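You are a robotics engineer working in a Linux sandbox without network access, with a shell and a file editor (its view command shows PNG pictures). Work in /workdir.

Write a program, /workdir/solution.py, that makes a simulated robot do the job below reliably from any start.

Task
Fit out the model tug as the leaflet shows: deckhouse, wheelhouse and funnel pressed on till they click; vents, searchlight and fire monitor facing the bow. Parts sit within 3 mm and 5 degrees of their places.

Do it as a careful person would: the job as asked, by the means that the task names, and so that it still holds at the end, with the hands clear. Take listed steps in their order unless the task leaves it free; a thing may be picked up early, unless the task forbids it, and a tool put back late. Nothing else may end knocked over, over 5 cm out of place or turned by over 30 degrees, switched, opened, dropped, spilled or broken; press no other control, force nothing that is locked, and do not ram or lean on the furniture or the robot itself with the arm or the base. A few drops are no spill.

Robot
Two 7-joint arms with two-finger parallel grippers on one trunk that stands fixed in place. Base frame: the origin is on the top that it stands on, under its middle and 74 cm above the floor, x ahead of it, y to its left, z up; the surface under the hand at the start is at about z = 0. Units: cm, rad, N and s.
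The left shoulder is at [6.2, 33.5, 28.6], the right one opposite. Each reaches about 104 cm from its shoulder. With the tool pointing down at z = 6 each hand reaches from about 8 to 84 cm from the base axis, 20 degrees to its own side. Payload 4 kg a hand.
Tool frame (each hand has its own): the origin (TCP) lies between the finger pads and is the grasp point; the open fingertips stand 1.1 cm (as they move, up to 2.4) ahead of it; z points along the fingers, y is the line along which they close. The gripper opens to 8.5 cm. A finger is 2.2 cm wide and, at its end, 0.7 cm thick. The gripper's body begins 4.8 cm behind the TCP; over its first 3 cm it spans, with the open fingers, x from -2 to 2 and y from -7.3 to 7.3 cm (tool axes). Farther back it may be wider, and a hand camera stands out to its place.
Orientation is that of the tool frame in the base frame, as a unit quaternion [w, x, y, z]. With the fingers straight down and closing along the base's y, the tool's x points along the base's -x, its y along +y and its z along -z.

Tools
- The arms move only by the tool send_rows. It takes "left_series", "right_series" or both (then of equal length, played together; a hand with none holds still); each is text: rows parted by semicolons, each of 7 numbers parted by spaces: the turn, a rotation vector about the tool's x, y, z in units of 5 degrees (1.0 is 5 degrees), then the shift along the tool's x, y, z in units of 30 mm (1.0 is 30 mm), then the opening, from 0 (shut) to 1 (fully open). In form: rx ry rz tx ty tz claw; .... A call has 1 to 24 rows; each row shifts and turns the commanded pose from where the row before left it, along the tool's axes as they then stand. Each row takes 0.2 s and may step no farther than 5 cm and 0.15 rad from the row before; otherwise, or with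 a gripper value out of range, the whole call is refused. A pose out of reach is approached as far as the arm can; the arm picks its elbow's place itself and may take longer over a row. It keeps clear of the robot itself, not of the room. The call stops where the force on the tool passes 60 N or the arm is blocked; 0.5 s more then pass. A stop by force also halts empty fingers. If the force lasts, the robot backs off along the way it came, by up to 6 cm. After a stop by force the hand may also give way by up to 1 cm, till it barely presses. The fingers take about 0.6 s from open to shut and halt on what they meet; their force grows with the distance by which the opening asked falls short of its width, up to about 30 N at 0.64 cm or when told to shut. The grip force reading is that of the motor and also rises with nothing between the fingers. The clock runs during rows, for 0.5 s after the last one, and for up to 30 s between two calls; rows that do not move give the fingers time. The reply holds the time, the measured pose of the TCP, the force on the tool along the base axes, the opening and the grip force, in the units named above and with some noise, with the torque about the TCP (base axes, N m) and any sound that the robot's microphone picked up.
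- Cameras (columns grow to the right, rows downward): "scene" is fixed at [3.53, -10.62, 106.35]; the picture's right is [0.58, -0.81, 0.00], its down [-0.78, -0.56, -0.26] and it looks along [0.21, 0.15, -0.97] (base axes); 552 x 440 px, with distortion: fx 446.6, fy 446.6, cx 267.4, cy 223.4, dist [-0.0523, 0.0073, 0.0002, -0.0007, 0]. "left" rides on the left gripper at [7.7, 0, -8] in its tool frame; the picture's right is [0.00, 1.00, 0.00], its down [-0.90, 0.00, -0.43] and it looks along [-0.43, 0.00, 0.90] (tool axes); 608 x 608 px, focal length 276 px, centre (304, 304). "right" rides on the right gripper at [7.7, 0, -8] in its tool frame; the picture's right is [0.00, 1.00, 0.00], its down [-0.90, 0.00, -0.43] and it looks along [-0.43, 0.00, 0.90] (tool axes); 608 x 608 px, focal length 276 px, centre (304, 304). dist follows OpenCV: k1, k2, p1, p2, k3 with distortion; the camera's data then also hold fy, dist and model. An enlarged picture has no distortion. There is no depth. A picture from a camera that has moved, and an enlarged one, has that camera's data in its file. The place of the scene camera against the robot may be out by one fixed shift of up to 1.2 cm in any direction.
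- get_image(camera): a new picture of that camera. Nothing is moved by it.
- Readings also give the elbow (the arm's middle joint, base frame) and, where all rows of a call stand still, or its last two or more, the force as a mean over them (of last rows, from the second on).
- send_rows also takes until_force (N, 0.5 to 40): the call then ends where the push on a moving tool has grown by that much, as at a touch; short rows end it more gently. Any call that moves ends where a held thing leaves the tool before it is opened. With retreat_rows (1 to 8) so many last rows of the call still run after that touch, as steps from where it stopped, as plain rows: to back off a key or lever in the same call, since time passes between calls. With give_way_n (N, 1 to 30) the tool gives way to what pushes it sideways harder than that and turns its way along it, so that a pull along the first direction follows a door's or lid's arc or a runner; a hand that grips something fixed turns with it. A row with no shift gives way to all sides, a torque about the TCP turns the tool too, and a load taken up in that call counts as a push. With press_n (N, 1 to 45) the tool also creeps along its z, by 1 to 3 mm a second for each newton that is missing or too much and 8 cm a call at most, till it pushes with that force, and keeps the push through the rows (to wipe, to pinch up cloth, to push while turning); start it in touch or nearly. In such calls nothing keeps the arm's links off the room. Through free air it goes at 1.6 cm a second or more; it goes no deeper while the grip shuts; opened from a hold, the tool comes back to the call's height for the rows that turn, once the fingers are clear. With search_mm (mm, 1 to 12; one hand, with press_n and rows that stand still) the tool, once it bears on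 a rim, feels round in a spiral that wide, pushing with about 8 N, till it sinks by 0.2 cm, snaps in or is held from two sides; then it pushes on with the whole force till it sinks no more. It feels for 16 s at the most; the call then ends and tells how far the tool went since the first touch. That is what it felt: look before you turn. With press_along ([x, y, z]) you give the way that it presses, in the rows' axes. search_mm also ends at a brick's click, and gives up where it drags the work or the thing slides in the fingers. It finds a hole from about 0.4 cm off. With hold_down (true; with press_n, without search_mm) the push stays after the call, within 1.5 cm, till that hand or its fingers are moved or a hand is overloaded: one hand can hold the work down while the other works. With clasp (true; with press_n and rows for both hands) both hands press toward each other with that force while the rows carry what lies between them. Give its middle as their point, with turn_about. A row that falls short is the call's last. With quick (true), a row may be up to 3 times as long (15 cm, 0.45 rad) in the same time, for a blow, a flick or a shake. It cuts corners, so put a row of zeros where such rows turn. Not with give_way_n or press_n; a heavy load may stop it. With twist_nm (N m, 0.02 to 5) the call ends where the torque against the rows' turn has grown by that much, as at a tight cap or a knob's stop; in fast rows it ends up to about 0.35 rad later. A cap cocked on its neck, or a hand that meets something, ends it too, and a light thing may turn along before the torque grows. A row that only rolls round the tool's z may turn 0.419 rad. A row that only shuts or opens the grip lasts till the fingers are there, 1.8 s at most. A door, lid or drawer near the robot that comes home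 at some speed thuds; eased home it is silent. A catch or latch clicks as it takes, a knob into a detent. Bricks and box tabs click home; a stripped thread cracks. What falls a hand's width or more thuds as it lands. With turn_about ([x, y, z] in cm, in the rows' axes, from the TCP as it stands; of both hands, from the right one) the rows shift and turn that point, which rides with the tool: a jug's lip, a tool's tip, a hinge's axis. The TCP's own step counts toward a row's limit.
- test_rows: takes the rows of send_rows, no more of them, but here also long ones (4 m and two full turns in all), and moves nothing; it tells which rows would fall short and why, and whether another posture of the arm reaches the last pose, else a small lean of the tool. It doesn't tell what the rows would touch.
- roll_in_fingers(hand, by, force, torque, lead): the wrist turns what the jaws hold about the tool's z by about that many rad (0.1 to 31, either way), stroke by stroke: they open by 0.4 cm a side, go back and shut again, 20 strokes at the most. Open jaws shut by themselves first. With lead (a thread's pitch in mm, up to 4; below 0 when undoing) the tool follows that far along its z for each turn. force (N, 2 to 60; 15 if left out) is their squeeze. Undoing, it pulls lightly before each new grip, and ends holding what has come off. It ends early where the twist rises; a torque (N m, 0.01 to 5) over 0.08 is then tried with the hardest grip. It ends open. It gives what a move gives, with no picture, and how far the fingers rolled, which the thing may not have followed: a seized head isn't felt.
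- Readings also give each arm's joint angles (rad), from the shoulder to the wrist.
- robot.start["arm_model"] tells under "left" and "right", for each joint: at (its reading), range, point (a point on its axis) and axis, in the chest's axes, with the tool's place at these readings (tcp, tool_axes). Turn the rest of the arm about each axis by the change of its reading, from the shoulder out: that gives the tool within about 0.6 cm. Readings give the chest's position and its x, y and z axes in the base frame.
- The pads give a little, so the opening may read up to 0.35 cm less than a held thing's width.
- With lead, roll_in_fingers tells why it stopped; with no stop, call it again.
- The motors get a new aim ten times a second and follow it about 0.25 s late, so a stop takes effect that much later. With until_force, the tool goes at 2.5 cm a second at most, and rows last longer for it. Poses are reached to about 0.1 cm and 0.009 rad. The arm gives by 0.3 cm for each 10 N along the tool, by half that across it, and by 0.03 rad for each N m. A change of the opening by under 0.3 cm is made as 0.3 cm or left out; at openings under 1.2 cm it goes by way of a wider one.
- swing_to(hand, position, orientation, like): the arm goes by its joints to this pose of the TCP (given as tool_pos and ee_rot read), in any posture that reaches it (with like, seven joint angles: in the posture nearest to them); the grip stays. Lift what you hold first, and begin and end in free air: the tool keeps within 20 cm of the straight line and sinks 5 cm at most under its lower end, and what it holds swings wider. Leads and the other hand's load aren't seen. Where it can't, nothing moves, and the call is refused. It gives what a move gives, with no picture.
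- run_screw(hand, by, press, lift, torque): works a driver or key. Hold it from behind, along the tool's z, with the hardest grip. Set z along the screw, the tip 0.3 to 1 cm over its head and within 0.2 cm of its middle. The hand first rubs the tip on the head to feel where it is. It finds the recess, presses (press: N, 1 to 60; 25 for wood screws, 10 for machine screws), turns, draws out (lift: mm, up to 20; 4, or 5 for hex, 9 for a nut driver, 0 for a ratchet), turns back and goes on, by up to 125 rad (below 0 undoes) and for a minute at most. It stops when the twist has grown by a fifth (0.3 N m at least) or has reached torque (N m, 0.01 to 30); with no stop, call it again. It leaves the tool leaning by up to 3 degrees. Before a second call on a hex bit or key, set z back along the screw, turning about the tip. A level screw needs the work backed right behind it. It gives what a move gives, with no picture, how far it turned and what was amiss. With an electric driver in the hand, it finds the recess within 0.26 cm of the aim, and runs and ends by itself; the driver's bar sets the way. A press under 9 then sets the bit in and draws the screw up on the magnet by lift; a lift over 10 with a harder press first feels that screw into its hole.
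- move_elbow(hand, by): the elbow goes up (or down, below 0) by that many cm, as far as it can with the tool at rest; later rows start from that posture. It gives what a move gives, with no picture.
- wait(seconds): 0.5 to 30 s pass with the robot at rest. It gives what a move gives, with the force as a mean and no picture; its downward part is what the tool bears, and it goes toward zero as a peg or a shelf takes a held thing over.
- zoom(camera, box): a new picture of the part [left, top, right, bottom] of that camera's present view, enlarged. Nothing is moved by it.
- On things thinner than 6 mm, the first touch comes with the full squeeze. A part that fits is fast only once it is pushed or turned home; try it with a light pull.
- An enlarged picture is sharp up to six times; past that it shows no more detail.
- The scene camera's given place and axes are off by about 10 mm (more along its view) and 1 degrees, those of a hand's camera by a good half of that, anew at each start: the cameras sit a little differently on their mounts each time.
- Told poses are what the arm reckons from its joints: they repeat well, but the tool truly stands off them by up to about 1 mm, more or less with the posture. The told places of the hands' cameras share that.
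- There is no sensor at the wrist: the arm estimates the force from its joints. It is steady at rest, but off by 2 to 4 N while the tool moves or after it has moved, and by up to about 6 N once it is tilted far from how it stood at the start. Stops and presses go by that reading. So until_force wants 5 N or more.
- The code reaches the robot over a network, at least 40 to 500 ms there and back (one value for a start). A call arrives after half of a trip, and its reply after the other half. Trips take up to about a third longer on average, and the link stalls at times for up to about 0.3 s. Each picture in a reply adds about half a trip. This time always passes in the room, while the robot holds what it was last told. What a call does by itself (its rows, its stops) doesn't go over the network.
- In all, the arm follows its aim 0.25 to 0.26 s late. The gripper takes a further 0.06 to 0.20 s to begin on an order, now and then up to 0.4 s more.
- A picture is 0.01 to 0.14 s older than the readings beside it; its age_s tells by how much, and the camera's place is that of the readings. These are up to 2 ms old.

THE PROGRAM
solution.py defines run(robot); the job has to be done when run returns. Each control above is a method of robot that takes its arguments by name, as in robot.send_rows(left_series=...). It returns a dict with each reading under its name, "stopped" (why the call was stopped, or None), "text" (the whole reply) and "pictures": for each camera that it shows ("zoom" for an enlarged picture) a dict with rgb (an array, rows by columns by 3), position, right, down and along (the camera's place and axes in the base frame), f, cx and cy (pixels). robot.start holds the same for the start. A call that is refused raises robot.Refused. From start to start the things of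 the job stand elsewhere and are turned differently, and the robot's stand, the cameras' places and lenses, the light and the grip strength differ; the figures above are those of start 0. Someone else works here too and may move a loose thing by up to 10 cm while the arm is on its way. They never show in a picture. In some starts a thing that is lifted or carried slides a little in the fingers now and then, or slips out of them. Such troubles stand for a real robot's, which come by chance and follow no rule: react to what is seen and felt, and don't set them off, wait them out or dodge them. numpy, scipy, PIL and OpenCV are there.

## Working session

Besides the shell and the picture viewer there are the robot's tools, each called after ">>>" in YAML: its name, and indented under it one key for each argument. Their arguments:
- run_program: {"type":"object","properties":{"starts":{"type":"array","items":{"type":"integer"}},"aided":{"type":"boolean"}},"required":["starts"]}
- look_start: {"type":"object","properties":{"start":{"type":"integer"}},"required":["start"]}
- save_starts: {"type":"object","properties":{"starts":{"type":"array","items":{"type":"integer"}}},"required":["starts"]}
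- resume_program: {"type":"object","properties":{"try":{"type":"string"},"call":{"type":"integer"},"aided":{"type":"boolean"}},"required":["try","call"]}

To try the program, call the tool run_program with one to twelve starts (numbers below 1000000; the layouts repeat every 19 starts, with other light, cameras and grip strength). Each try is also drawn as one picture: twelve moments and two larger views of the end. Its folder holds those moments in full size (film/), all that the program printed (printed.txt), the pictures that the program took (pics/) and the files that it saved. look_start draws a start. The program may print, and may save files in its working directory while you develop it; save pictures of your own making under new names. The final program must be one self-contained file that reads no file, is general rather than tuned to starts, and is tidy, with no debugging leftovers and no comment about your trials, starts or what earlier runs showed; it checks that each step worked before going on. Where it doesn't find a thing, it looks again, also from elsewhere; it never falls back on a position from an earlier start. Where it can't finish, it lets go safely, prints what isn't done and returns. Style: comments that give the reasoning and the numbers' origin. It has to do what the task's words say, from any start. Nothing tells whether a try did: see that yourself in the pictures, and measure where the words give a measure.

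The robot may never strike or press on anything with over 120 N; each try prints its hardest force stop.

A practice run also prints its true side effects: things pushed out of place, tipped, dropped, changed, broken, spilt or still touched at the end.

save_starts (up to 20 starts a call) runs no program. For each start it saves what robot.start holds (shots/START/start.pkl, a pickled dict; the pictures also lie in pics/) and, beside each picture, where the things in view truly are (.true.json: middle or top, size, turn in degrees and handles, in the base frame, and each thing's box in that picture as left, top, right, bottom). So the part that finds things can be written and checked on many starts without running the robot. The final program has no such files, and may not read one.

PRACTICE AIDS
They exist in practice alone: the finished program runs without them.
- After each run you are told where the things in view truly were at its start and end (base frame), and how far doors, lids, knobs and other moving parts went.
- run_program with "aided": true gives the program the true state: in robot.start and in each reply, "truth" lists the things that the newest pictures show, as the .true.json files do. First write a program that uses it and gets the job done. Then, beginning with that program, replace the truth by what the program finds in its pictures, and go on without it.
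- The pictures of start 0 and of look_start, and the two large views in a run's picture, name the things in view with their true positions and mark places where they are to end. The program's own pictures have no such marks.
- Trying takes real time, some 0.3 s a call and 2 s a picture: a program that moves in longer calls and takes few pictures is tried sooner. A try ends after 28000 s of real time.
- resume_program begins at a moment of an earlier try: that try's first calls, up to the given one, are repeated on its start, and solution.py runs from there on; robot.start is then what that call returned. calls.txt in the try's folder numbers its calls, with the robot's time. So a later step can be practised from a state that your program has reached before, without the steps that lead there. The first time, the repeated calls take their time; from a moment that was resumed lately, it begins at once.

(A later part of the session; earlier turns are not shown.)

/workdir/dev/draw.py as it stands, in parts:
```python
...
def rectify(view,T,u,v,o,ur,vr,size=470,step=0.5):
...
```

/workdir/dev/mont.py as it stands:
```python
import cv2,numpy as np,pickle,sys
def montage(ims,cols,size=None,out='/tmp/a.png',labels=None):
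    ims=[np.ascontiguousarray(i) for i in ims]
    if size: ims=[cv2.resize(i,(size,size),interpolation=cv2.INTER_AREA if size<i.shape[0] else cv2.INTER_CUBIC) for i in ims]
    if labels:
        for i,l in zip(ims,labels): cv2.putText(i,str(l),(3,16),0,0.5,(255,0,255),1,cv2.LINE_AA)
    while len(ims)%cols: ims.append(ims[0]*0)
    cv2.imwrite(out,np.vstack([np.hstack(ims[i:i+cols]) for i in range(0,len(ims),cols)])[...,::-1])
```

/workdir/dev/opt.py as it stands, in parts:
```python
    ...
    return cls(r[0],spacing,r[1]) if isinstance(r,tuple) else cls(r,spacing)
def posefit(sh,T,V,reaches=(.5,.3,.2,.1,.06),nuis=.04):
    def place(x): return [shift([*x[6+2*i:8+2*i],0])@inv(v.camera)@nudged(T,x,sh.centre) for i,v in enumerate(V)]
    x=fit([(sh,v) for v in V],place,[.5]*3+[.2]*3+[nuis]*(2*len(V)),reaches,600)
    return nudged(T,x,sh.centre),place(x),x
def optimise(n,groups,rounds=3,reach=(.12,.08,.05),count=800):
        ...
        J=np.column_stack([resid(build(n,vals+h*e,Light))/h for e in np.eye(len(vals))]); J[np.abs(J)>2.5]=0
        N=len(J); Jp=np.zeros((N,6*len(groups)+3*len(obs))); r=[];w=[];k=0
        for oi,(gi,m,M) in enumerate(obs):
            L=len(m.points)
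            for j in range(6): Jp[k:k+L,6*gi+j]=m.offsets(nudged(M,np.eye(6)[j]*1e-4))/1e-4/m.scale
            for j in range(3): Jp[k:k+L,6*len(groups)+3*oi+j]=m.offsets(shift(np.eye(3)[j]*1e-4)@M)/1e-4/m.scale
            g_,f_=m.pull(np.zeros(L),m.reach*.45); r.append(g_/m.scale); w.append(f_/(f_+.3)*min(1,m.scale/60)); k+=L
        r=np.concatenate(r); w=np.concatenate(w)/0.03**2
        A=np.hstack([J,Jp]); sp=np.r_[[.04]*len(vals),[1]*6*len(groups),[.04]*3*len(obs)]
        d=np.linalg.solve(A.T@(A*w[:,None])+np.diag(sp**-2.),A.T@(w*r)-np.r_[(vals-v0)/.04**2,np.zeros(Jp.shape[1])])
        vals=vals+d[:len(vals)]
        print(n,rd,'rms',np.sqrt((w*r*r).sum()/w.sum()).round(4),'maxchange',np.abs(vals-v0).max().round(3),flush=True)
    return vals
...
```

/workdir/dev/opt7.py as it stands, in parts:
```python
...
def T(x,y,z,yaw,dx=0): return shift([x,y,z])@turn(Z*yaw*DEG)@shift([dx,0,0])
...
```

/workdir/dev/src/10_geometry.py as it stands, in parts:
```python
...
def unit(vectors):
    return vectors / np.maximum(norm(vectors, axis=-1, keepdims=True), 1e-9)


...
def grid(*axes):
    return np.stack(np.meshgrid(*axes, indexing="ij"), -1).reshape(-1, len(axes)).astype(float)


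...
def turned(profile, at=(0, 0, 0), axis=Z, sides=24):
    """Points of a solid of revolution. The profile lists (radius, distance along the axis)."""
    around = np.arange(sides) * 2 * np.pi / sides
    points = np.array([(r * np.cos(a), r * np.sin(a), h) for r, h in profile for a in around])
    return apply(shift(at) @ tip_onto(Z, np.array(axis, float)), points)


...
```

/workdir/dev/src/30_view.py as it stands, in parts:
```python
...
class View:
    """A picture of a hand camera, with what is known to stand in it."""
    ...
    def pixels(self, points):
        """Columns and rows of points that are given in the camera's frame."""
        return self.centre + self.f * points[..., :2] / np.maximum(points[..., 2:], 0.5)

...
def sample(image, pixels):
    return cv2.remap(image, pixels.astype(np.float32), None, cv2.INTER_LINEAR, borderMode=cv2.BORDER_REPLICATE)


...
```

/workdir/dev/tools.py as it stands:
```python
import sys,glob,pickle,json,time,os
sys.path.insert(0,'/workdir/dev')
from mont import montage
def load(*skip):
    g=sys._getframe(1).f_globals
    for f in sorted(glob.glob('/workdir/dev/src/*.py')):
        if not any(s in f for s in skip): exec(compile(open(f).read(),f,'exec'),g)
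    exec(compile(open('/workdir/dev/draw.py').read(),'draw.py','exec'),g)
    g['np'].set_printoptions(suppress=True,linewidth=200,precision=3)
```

```bash
cd /workdir/dev; export OMP_NUM_THREADS=1; python3 - <<'E'
from tools import *
COLOUR_NAMES=['a']
load('20_')
s=pickle.load(open('/workdir/shots/0/start.pkl','rb'))
for side in ('left','right'):
    m=s['arm_model'][side]
    for k,v in m.items():
        if side=='right' or k not in('at','range','point','axis'): print(side,k,v)
for k in list(range(19))+[1000]:
    s=pickle.load(open(f'/workdir/shots/{k}/start.pkl','rb'))
    print(k,np.array(s['left_tool_pos']).round(),np.array(s['right_tool_pos']).round(),np.array(s['left_joint angles']).round(1),np.array(s['right_joint angles']).round(1))
ims=[]
for r in ('005_start11','005_start15'):
  S=pickle.load(open(f'/workdir/runs/{r}/shots.pkl','rb'))
  for s in S:
    if s['tag']=='post':
        v=View(s); d=unit(v.camera[:3,3]*[1,1,0]); print(d); ims.append(rectify(v,np.eye(4),np.cross(Z,d),Z,[0,0,0],(-24,24),(-6,42),size=480,step=2))
montage(ims,4)
ims=[]
for k in (0,1,2,3,5,8,14,17):
    s=pickle.load(open(f'/workdir/shots/{k}/start.pkl','rb')); ims.append(cv2.resize(s['pictures']['scene']['rgb'],(480,383)))
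montage(ims,4,out='/tmp/b.png')
E
```

```text
left slides [False, False, False, False, False, False, False]
left tcp [36.26, 10.19, 4.29]
left tool_axes [[-1.0, -0.0016, -0.0002], [-0.0016, 1.0, 0.0016], [0.0002, 0.0016, -1.0]]
right at [-0.6524, 0.57544, -1.32837, 1.50744, 0.55379, 1.494, 2.45899]
right range [[-3.05433, 3.05433], [-2.19911, 2.19911], [-3.05433, 3.05433], [0.03491, 2.53073], [-3.05433, 3.05433], [-2.04204, 2.04204], [-3.05433, 3.05433]]
right point [[6.0, -33.0, -12.83], [5.67, -33.43, 0.0], [14.38, -40.88, 17.65], [23.16, -47.4, 35.64], [39.0, -33.89, 34.37], [47.2, -27.24, 33.55], [47.14, -27.17, 16.8]]
right axis [[0.0, 0.0, 1.0], [0.6071, 0.7946, 0.0], [-0.4324, 0.3303, -0.839], [-0.5014, 0.6852, 0.5282], [-0.7753, -0.6269, 0.0773], [-0.6285, 0.7778, 0.0045], [0.0032, -0.0032, 1.0]]
right slides [False, False, False, False, False, False, False]
right tcp [47.09, -27.13, 2.6]
right tool_axes [[-1.0, 0.0029, 0.0032], [0.003, 1.0, 0.0032], [-0.0032, 0.0032, -1.0]]
0 [36. 10. 33.] [ 47. -27.  31.] [ 0.3  0.2 -0.4  1.6  0.1  1.4  2.4] [-0.7  0.6 -1.3  1.5  0.6  1.5  2.5]
1 [41. 21. 32.] [ 43. -17.  32.] [-0.6  0.5 -1.4  1.6  0.5  1.5  2.3] [-0.2  0.3 -0.8  1.6  0.2  1.4  2.5]
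2 [43. 17. 32.] [ 50. -21.  29.] [-0.1  0.3 -0.7  1.6  0.2  1.4  2.6] [-0.4  0.6 -1.1  1.4  0.5  1.4  2.4]
3 [38. 25. 35.] [ 45. -11.  31.] [-0.5  0.1 -0.8  1.6  0.1  1.4  2.8] [ 0.2  0.4 -0.6  1.4  0.2  1.4  2.4]
4 [33. 17. 37.] [ 35. -14.  36.] [ 0.4  0.  -0.1  1.6  0.   1.5  2.6] [ 0.2  0.1 -0.4  1.6  0.   1.5  2.5]
5 [49. 24. 29.] [ 44. -15.  34.] [-0.5  0.6 -1.3  1.5  0.6  1.5  2.4] [-0.   0.3 -0.7  1.4  0.2  1.4  2.5]
6 [42. 19. 35.] [ 43. -17.  31.] [-0.4  0.4 -1.1  1.5  0.3  1.5  2.4] [-0.2  0.3 -0.8  1.6  0.2  1.3  2.5]
7 [41. 21. 28.] [ 43. -15.  32.] [-0.6  0.4 -1.3  1.7  0.4  1.3  2.3] [-0.1  0.3 -0.8  1.5  0.2  1.4  2.5]
8 [40. 23. 30.] [ 44. -12.  30.] [ 2.4 -0.7  1.3  1.8  0.7  1.6  2. ] [ 0.1  0.4 -0.6  1.5  0.2  1.4  2.4]
9 [37.  9. 35.] [ 48. -26.  27.] [ 0.3  0.2 -0.5  1.5  0.1  1.5  2.4] [-0.6  0.6 -1.3  1.6  0.6  1.4  2.4]
10 [43. 33. 29.] [37. -4. 29.] [-0.9  0.5 -1.4  1.7  0.5  1.4  2.6] [ 0.6  0.3 -0.2  1.6  0.   1.3  2.4]
11 [46. 29. 27.] [ 43. -16.  35.] [-0.7  0.6 -1.3  1.6  0.6  1.4  2.5] [-0.1  0.3 -0.8  1.4  0.2  1.5  2.5]
12 [54.  7. 29.] [ 44. -33.  31.] [ 0.3  0.6 -0.4  1.1  0.2  1.5  2.5] [-0.9  0.7 -1.6  1.6  0.7  1.6  2.4]
13 [45. 30. 28.] [45. -8. 30.] [-0.7  0.5 -1.2  1.7  0.5  1.3  2.6] [ 0.3  0.4 -0.3  1.4  0.1  1.4  2.5]
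14 [46. 30. 32.] [ 44. -15.  32.] [-0.7  0.5 -1.2  1.6  0.4  1.4  2.6] [-0.1  0.3 -0.7  1.5  0.2  1.4  2.5]
15 [38. 26. 36.] [ 43. -15.  33.] [-0.5  0.1 -0.8  1.6  0.1  1.5  2.9] [-0.1  0.3 -0.7  1.5  0.2  1.4  2.5]
16 [41. 21. 37.] [ 43. -17.  34.] [-0.5  0.3 -1.2  1.5  0.3  1.6  2.4] [-0.2  0.3 -0.8  1.5  0.2  1.4  2.5]
17 [43. 16. 32.] [ 35. -12.  35.] [-0.2  0.4 -0.9  1.5  0.3  1.4  2.4] [ 0.3  0.1 -0.4  1.6  0.1  1.4  2.5]
18 [46. 29. 24.] [ 44. -13.  32.] [-0.7  0.7 -1.5  1.7  0.8  1.4  2.3] [ 0.   0.4 -0.7  1.4  0.2  1.4  2.4]
1000 [44. 12. 28.] [ 38. -26.  33.] [ 0.1  0.4 -0.5  1.5  0.2  1.3  2.4] [ 2.1 -0.6  1.3  1.8  0.5  1.5  2.2]
[ 0.748 -0.664  0.   ]
[ 0.987 -0.16   0.   ]
[ 0.746 -0.666  0.   ]
[ 0.987 -0.162  0.   ]
```

View /tmp/a.png

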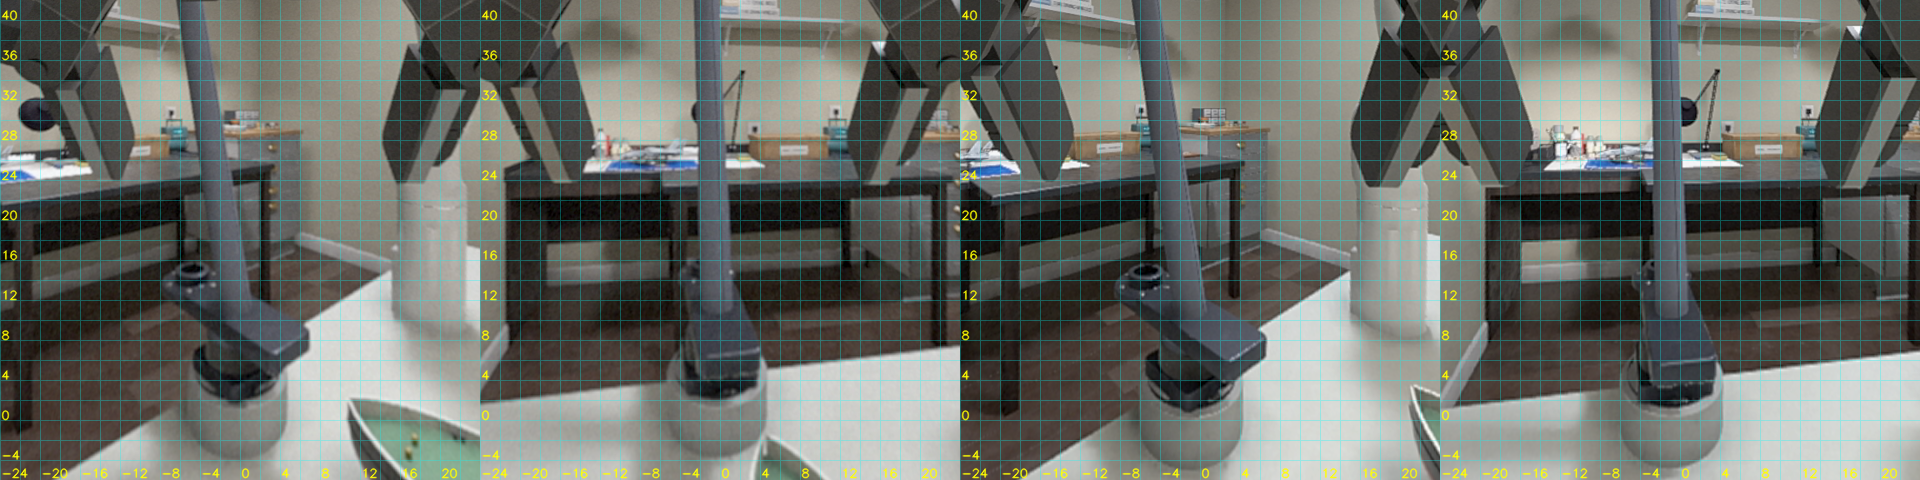

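View /tmp/b.png

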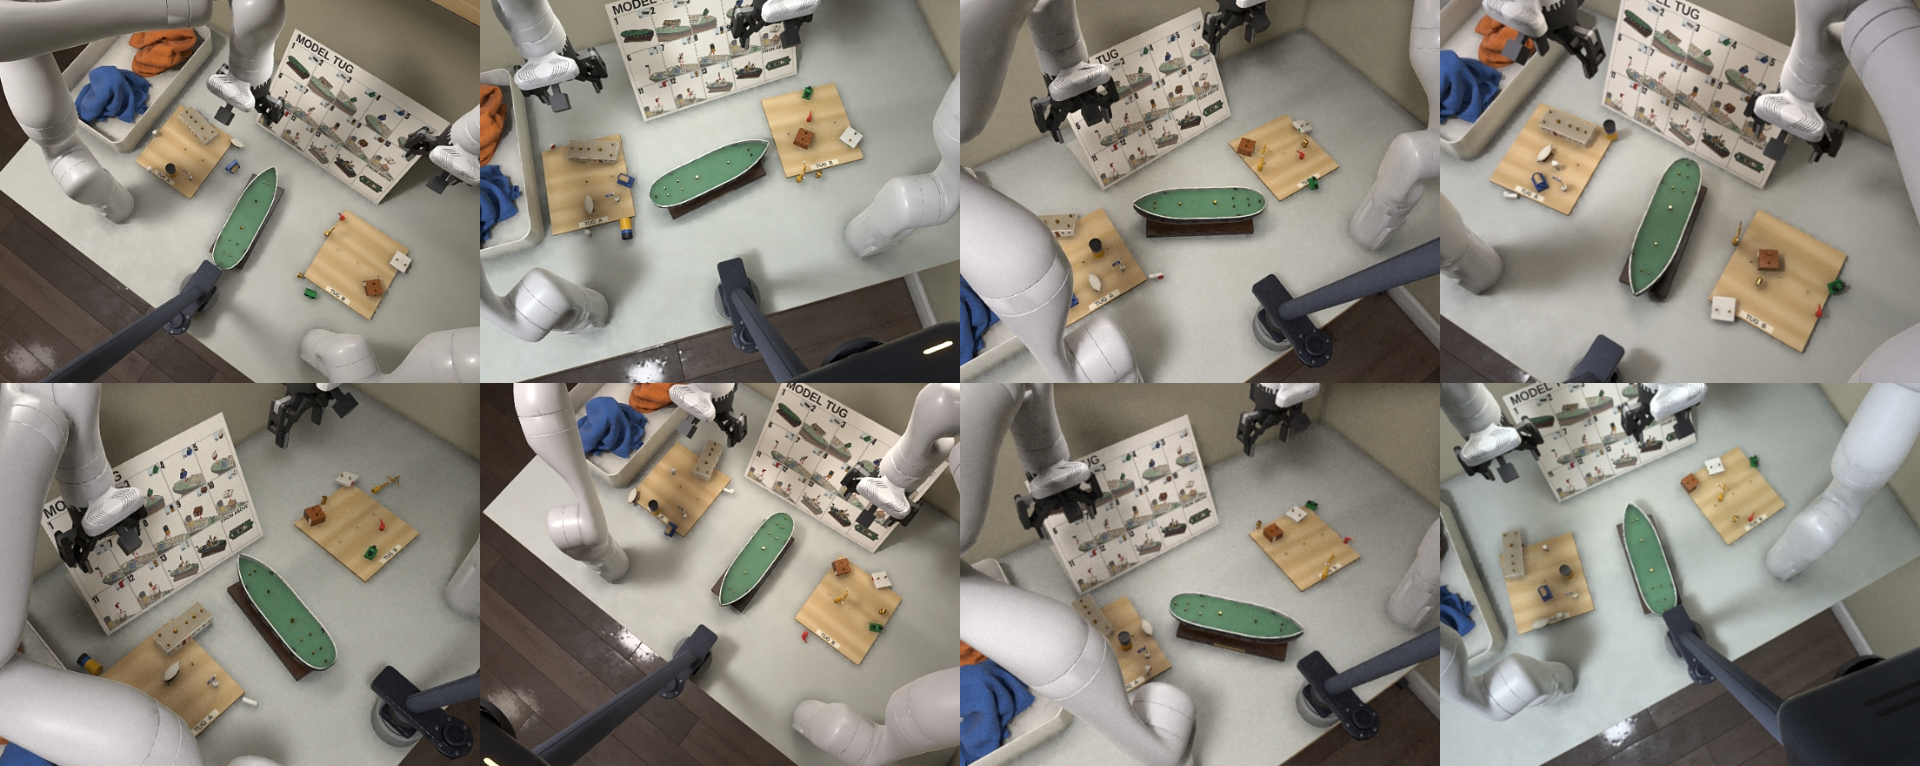

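```bash
cd /workdir/dev; export OMP_NUM_THREADS=1; python3 - <<'E'
from tools import *
COLOUR_NAMES=['a']
load('20_')
S=pickle.load(open(f'/workdir/runs/003_start7/shots.pkl','rb'))
for side in ('left','right'):
  A=[];b=[];P=[]
  for s in S:
    if s['tag'].startswith('wide') and s['side']==side:
        v=View(s); A.append(np.hstack([s['R'],np.eye(3)])); b.append(v.told[:3,3]-s['p']); P.append(s['p'])
        rv=Rotation.from_matrix(s['R'].T@v.told[:3,:3]).as_rotvec()
  x=np.linalg.lstsq(np.vstack(A),np.concatenate(b),rcond=None)[0]; print(side,x,rv, s['R'].T@v.told[:3,2])
  for a,bb,p in zip(A,b,P): print('  ',p,bb-a[:,:3]@x[:3])
for k in (0,1,2,3):
    s=pickle.load(open(f'/workdir/shots/{k}/start.pkl','rb'))
    for side in ('left','right'):
        q=s[side+'_ee_rot']; R=Rotation.from_quat([*q[1:],q[0]]).as_matrix(); p=s['pictures'][side]; print(k,R.T@(np.array(p['position'])-s[side+'_tool_pos']),R.T@p['along'],p['f'],p['cx'],p['rgb'].shape)
w=View(S[0])
for s in S[1:8]:
    v=View(s); uv=grid(np.arange(20,590,10),np.arange(20,590,10)); ray=np.column_stack([(uv-v.centre)/v.f,np.ones(len(uv))])
    print(sample(v.rgb,uv[None]).mean((0,1))/sample(w.rgb,w.pixels(ray)[None]).mean((0,1)),s['f'],s['cx'],s['cy'])
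print({k:v for k,v in S[1].items() if k not in('rgb','truth','R')})
E
```

```text
left [ 7.692 -0.001 -7.985  0.039  0.092  0.018] [-0.349 -0.35   1.542] [-0.429  0.     0.903]
   [23.08 29.95 22.75] [0.043 0.104 0.005]
   [32.25 19.63 15.95] [0.015 0.082 0.037]
   [41.34 29.98 16.85] [0.049 0.079 0.023]
   [32.12 37.89 17.58] [0.008 0.108 0.029]
   [29.32 30.   21.65] [0.028 0.111 0.025]
   [20.14  4.48 20.66] [0.058 0.079 0.028]
   [27.99 15.94 18.11] [0.047 0.094 0.015]
   [33.18  4.56 21.87] [ 0.029  0.074 -0.004]
   [27.91 -0.67 21.83] [0.055 0.1   0.001]
   [25.11  4.53 22.35] [0.058 0.09  0.018]
right [ 7.701 -0.01  -7.986 -0.057 -0.043  0.028] [-0.35  -0.35   1.541] [-0.431  0.     0.902]
   [ 28.02 -24.12  17.82] [-0.079 -0.025  0.034]
   [ 37.08 -13.96  15.77] [-0.04  -0.04   0.034]
   [ 46.14 -24.18  16.64] [-0.082 -0.05   0.027]
   [ 37.  -32.   17.3] [-0.028 -0.033  0.026]
   [ 34.04 -24.27  19.03] [-0.071 -0.069  0.018]
   [20.1   4.5  20.71] [-0.067 -0.062  0.032]
   [28.04 -6.92 18.16] [-0.058 -0.042  0.029]
   [33.15  4.46 21.84] [-0.045 -0.04   0.032]
   [25.1   4.46 22.33] [-0.04  -0.026  0.02 ]
0 [ 7.64   0.071 -7.99 ] [-0.432  0.     0.902] 275.5 304.0 (608, 608, 3)
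0 [ 7.762  0.007 -7.989] [-0.432 -0.001  0.902] 275.5 304.0 (608, 608, 3)
1 [ 7.64   0.065 -7.98 ] [-0.431  0.     0.903] 275.5 304.0 (608, 608, 3)
1 [ 7.76  -0.014 -8.   ] [-0.431 -0.     0.902] 275.5 304.0 (608, 608, 3)
2 [ 7.76 -0.02 -8.01] [-0.43   0.     0.903] 275.5 304.0 (608, 608, 3)
2 [ 7.664  0.03  -8.035] [-0.43  -0.     0.903] 275.5 304.0 (608, 608, 3)
3 [ 7.67  0.13 -8.02] [-0.432  0.001  0.902] 275.5 304.0 (608, 608, 3)
3 [ 7.75 -0.06 -7.99] [-0.432  0.001  0.902] 275.5 304.0 (608, 608, 3)
[0.783 0.776 0.76 ] 1658.2 541.8 403.3
[0.75  0.744 0.731] 1658.2 674.2 583.9
[0.745 0.742 0.734] 1658.2 -120.4 168.6
[0.8   0.792 0.779] 1658.2 -144.5 999.3
[0.734 0.729 0.712] 1658.2 602.0 728.4
[0.793 0.785 0.768] 1469.1 277.3 240.0
[0.803 0.795 0.781] 1658.2 415.4 1011.3
{'position': array([13.2 , 30.04, 27.7 ]), 'right': array([-0.001,  1.   ,  0.002]), 'down': array([ 0.707, -0.001,  0.708]), 'along': array([ 0.708,  0.002, -0.707]), 'f': 1658.2, 'cx': 541.8, 'cy': 403.3, 'age_s': 0.033, 'tag': 'cowl vent 0 45', 'side': 'left', 'p': array([23.08, 29.95, 22.75]), 'q': array([ 0.648, -0.536,  0.094,  2.529,  0.3  ,  0.876,  2.421]), 'w': 8.52}
```

```bash
cd /workdir/dev; export OMP_NUM_THREADS=1; python3 - <<'E'
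import re
t=open('models.txt').read()
def rep(n,new):
    global t
    b=[b for b in t.split('\n\n\n') if b.strip().startswith('def '+n+'(')][0]
    t=t.replace(b,new)
rep('funnel','''def funnel():
    return [("yellow", turned([(~1.38, 0), (~1.34, 0.14), (1.2, ~0.45)])), ("yellow", turned([(~1.29, 0.05), (~1.29, ~2.61)])),
            ("blue", turned([(1.29, 2.6), (~1.29, ~3.43)])), ("black", turned([(1.29, 3.42), (~1.32, ~4.55)]))]''')
rep('monitor','''def monitor():
    barrel = {"at": (0, 0, ~1.64), "axis": (1, 0, ~0.45), "sides": 16}
    return [("red", turned([(~0.55, 0), (~0.55, ~1.03), (0.22, ~1.42)])), ("red", rod((0, 0, 1.2), (0, 0, 1.7), ~0.28, 12)),
            ("red", turned([(~0.33, ~-0.44), (~0.36, ~0.37), (0.16, ~0.8)], **barrel)),
            ("red", turned([(~0.22, 0.45), (~0.18, 1.52)], **barrel)),
            ("brass", turned([(~0.23, ~1.48), (~0.15, ~1.79)], **barrel))]''')
rep('searchlight','''def searchlight():
    drum = {"at": (0, 0, ~1.81), "axis": X}
    return [("brass", turned([(~0.55, 0), (~0.54, ~1), (0.19, ~1.12)])), ("brass", rod((0, 0, 1), (0, 0, 1.4), ~0.24, 12)),
            ("brass", turned([(~0.29, ~-0.65), (~0.6, ~-0.39), (~0.6, ~0.62)], **drum)),
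            ("white", turned([(0.5, 0.55), (~0.55, 0.645)], **drum))]''')
rep('vent','''def vent():
    cowl = [(~0.09, ~-0.61), (~0.41, ~-0.45), (~0.61, ~-0.07), (~0.75, ~0.68)]
    mouth = {"at": (0, 0, ~2.46), "axis": X}
    return [("white", turned([(~0.57, 0), (~0.58, ~0.24)])), ("white", turned([(~0.5, 0.05), (~0.5, 2.45)])),
            ("white", turned(cowl, **mouth)), ("red", turned([(0.64, 0.6), (~0.68, 0.7)], **mouth))]''')
t=t.replace('box(~5.9, ~2.3, (0, ~2.31), ~-0.02)','box(~5.9, ~2.3, (0, ~2.31))').replace('(0, ~0.97), ~0.02)','(0, ~0.97))').replace('(0, ~0.98), ~0.06)','(0, ~0.98))')
open('models.txt','w').write(t)
E
time python3 opt7.py /tmp/a.png deckhouse windlass winch lifeboat flagstaff vent funnel wheelhouse roof monitor searchlight mast | grep -v ' [01] rms'; sed 's/~//g' models.txt | head -88
```

```text
deckhouse 2 rms 0.0189 maxchange 0.05
deckhouse [40.836 30.851  0.976] [ -0.951   0.016 -91.582] nuis 0.067
windlass 2 rms 0.0107 maxchange 0.038
windlass [ 25.286 -25.06    0.968] [  -0.119    0.073 -113.534] nuis 0.046
winch 2 rms 0.0167 maxchange 0.041
winch [43.437 40.249  0.825] [  0.529   0.15  119.933] nuis 0.065
lifeboat 2 rms 0.0133 maxchange 0.092
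lifeboat [23.892 37.107  0.728] [ -0.001  -0.2   143.709] nuis 0.038
flagstaff 2 rms 0.0091 maxchange 0.014
flagstaff [27.549 24.636  0.93 ] [  0.039   0.01  -91.694] nuis 0.022
vent 2 rms 0.0123 maxchange 0.035
vent [35.647 25.293  0.953] [  0.107   0.465 136.644] nuis 0.044
vent [31.293 23.349  0.954] [ -0.084   0.449 -89.68 ] nuis 0.059
funnel 2 rms 0.012 maxchange 0.04
funnel [23.174 28.463  0.946] [-0.027 -0.102 -1.272] nuis 0.056
wheelhouse 2 rms 0.0087 maxchange 0.016
wheelhouse [ 40.838 -18.542   0.886] [   0.101   -0.319 -147.395] nuis 0.029
roof 2 rms 0.0087 maxchange 0.032
roof [ 42.706 -33.602   0.937] [-0.091 -0.119 69.263] nuis 0.042
monitor 2 rms 0.0097 maxchange 0.041
monitor [ 30.705 -31.405   0.88 ] [-0.234 -0.097  0.643] nuis 0.024
searchlight 2 rms 0.0109 maxchange 0.028
searchlight [ 46.981 -14.39    0.578] [ -90.129   -0.915 -122.461] nuis 0.023
mast 2 rms 0.0105 maxchange 0.116
mast [ 33.725 -21.747   0.934] [ 0.     0.079 88.86 ] nuis 0.049
def peg(x, y, z, radius, height, colour="brass"):
    """All pegs end in the same cone."""
    return colour, turned([(radius, 0), (radius, height - 0.24), (radius - 0.11, height)], (x, y, z))


def deckhouse():
    side = [("brown", box((-2.39, -1.5), (2.2, 2.33), (-0.02, 1.97))),
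            ("orange", turned([(0.43, 2.2), (0.43, 2.4)], (-0.6, 0, 1.25), Y))]
    for x in (-4.77, -3.39, 0.59, 1.99, 3.38, 4.79):
        side += [("brass", turned([(0.31, 2.2), (0.31, 2.33)], (x, 0, 1.37), Y, 12)),
                 ("black", turned([(0.2, 2.2), (0.2, 2.35)], (x, 0, 1.4), Y, 12))]
    return [("white", box(5.87, 2.31, (0, 2.36))), ("grey", box(5.86, 2.3, (2.3, 2.37))),
            peg(-4.86, 1.37, 2.4, 0.24, 0.8), peg(-4.86, -1.4, 2.4, 0.25, 0.8), peg(-1.98, 0, 2.4, 0.39, 0.76),
            peg(0.89, 0, 2.4, 0.29, 0.77), peg(2.88, 0, 2.4, 0.34, 0.77), peg(4.86, 0, 2.4, 0.24, 0.77)] + both_sides(side)


def windlass():
    profile = [(0.51, 0.6), (0.27, 0.8), (0.51, 1.01), (0.38, 1.09), (0.17, 1.19), (0.39, 1.5)]
    side = [("black", turned(pair, (0, 0, 1.49), Y, 12)) for pair in zip(profile, profile[1:])]
    return [("green", box(0.98, 1.48, (0, 0.97))), ("green", box(0.5, 0.4, (0.9, 2.02), 0.24)),
            ("black", rod((0, -0.6, 1.5), (0, 0.6, 1.5), 0.19, 12))] + both_sides(side)


def winch():
    side = [("blue", rod((0, 1.14, 1.9), (0, 1.32, 1.88), 0.9)),
            ("blue", box(0.5, (1.41, 1.7), (0.9, 2.09), 0.11))]
    return [("blue", box(1.29, 1.79, (0, 0.97))), ("rope", rod((0, -1.2, 1.9), (0, 1.2, 1.9), 0.71)),
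            ("blue", rod((0, -1.62, 1.9), (0, 1.62, 1.9), 0.23, 12))] + both_sides(side)


def lifeboat():
    # Frames from the middle to one end: y, half beam, and the heights of keel, gunwale and cover.
    frames = [(0, 1.01, 0.85, 1.83, 1.97), (1, 0.89, 0.87, 1.84, 2.02), (1.69, 0.61, 1.03, 1.83, 2.05),
              (2.28, 0.21, 1.22, 1.83, 2.03), (2.51, 0.04, 1.43, 1.81, 2.2)]
    frames += [(-y, *rest) for y, *rest in frames[1:]]
    arc = np.linspace(0, np.pi, 9)
    planking = [(b * np.cos(a), y, g - (g - k) * np.sin(a)) for y, b, k, g, _ in frames for a in arc]
    cover = [(b * np.cos(a), y, g + (c - g) * np.sin(a)) for y, b, _, g, c in frames for a in arc]
    return [("brown", box(0.72, 1.48, (0, 1.15), 0.33)), ("orange", np.array(planking)), ("white", np.array(cover))]


def flagstaff():
    return [("white", turned([(0.54, 0), (0.54, 1.3), (0.16, 1.5)])),
            ("white", turned([(0.15, 1.3), (0.12, 5.2)], sides=12)),
            ("white", turned([(0.21, 5.28), (0.11, 5.48)], sides=12)),
            ("blue", box((-1.9, -0.05), 0.03, (3.78, 5.1))), ("white", box((-1.35, -0.65), 0.06, (4.21, 4.7)))]


def vent():
    cowl = [(0.1, -0.6), (0.4, -0.46), (0.6, -0.11), (0.74, 0.68)]
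    mouth = {"at": (0, 0, 2.43), "axis": X}
    return [("white", turned([(0.56, 0), (0.58, 0.23)])), ("white", turned([(0.49, 0.05), (0.51, 2.45)])),
            ("white", turned(cowl, **mouth)), ("red", turned([(0.64, 0.6), (0.68, 0.7)], **mouth))]


def funnel():
    return [("yellow", turned([(1.37, 0), (1.34, 0.14), (1.2, 0.45)])), ("yellow", turned([(1.29, 0.05), (1.28, 2.6)])),
            ("blue", turned([(1.29, 2.6), (1.29, 3.42)])), ("black", turned([(1.29, 3.42), (1.34, 4.51)]))]


def wheelhouse():
    side = [("white", box((-1.62, -0.75), (1.8, 1.94), (0.11, 2.14))),
            ("black", box((-0.44, 0.45), (1.8, 1.92), (1.22, 2.1))), ("black", box((0.66, 1.55), (1.8, 1.92), (1.22, 2.1))),
            ("black", box((1.8, 1.92), (0.69, 1.62), (1.22, 2.09)))]
    return [("brown", box(1.9, 1.9, (0, 2.39), 0.1)), ("black", box((1.8, 1.92), 0.46, (1.2, 2.05))),
            peg(-0.89, 0, 2.4, 0.35, 0.61), peg(0.91, 0, 2.4, 0.25, 0.6)] + both_sides(side)


def roof():
    return [("white", box(2.21, 2.21, (0, 1), 0.23)),
            ("red", box((0.3, 1.22), (2.1, 2.23), (0.2, 0.78))), ("green", box((0.23, 1.21), (-2.22, -2.1), (0.11, 0.78))),
            peg(0.31, 1.19, 1.0, 0.25, 0.81), peg(0.3, -1.21, 1.0, 0.25, 0.81)]


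def monitor():
    barrel = {"at": (0, 0, 1.62), "axis": (1, 0, 0.46), "sides": 16}
    return [("red", turned([(0.55, 0), (0.55, 1.02), (0.22, 1.38)])), ("red", rod((0, 0, 1.2), (0, 0, 1.7), 0.28, 12)),
            ("red", turned([(0.35, -0.43), (0.36, 0.39), (0.16, 0.83)], **barrel)),
            ("red", turned([(0.23, 0.45), (0.18, 1.52)], **barrel)),
            ("brass", turned([(0.23, 1.5), (0.15, 1.81)], **barrel))]


def searchlight():
    drum = {"at": (0, 0, 1.81), "axis": X}
    return [("brass", turned([(0.55, 0), (0.54, 1), (0.19, 1.11)])), ("brass", rod((0, 0, 1), (0, 0, 1.4), 0.25, 12)),
            ("brass", turned([(0.29, -0.65), (0.6, -0.39), (0.6, 0.65)], **drum)),
            ("white", turned([(0.5, 0.55), (0.58, 0.645)], **drum))]

real	0m32.713s
user	0m30.300s
sys	0m2.514s
```

```bash
cd /workdir/dev; export OMP_NUM_THREADS=1; python3 - <<'E'
import re
t=open('opt.py').read()
t=t.replace("[.5]*3+[.2]*3+[nuis]*(2*len(V))","([.5,.5,1e-4,1e-5,1e-5,.2] if T[2,2]>.9999 else [.5]*3+[.2]*3)+[nuis]*(2*len(V))")
t=t.replace("[1]*6*len(groups),[.04]*3*len(obs)]","np.concatenate([[1,1,1e-4,1e-5,1e-5,1] if g[0][2,2]>.9999 else [1]*6 for g in groups]),[.02]*3*len(obs)]")
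t=t.replace("nuis=.04","nuis=.02")
open('opt.py','w').write(t)
t=open('models.txt').read()
def rep(n,new):
    global t
    b=[b for b in t.split('\n\n\n') if b.strip().startswith('def '+n+'(')][0]
    t=t.replace(b,new)
rep('lifeboat','''def lifeboat():
    # Frames from the middle to one end: y, half beam, and the heights of keel, gunwale and cover.
    frames = [(0, ~1.0, ~0.7, ~1.7, ~1.87), (~1.0, ~0.89, ~0.72, ~1.7, ~1.88), (~1.69, ~0.61, ~0.88, ~1.7, ~1.9),
              (~2.28, ~0.21, ~1.08, ~1.7, ~1.9), (~2.5, 0.04, ~1.3, ~1.7, ~2.05)]
    frames += [(-y, *rest) for y, *rest in frames[1:]]
    arc = np.linspace(0, np.pi, 9)
    planking = [(b * np.cos(a), y, g - (g - k) * np.sin(a)) for y, b, k, g, _ in frames for a in arc]
    cover = [(b * np.cos(a), y, g + (c - g) * np.sin(a)) for y, b, _, g, c in frames for a in arc]
    return [("brown", box(~0.7, ~1.5, (0, ~1.0))), ("orange", np.array(planking)), ("white", np.array(cover))]''')
open('models.txt','w').write(t)
E
python3 opt7.py /tmp/a.png deckhouse winch lifeboat funnel | grep -v ' [01] rms'
```

```text
deckhouse 2 rms 0.0171 maxchange 0.041
deckhouse [40.873 30.848  0.9  ] [ -0.      0.    -91.624] nuis 0.025
winch 2 rms 0.0177 maxchange 0.05
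winch [43.428 40.245  0.9  ] [  0.     0.   119.93] nuis 0.022
lifeboat 2 rms 0.0122 maxchange 0.117
lifeboat [23.896 37.103  0.9  ] [  0.     -0.    143.713] nuis 0.034
funnel 2 rms 0.0121 maxchange 0.019
funnel [23.166 28.455  0.9  ] [-0.    -0.    -2.533] nuis 0.073
```

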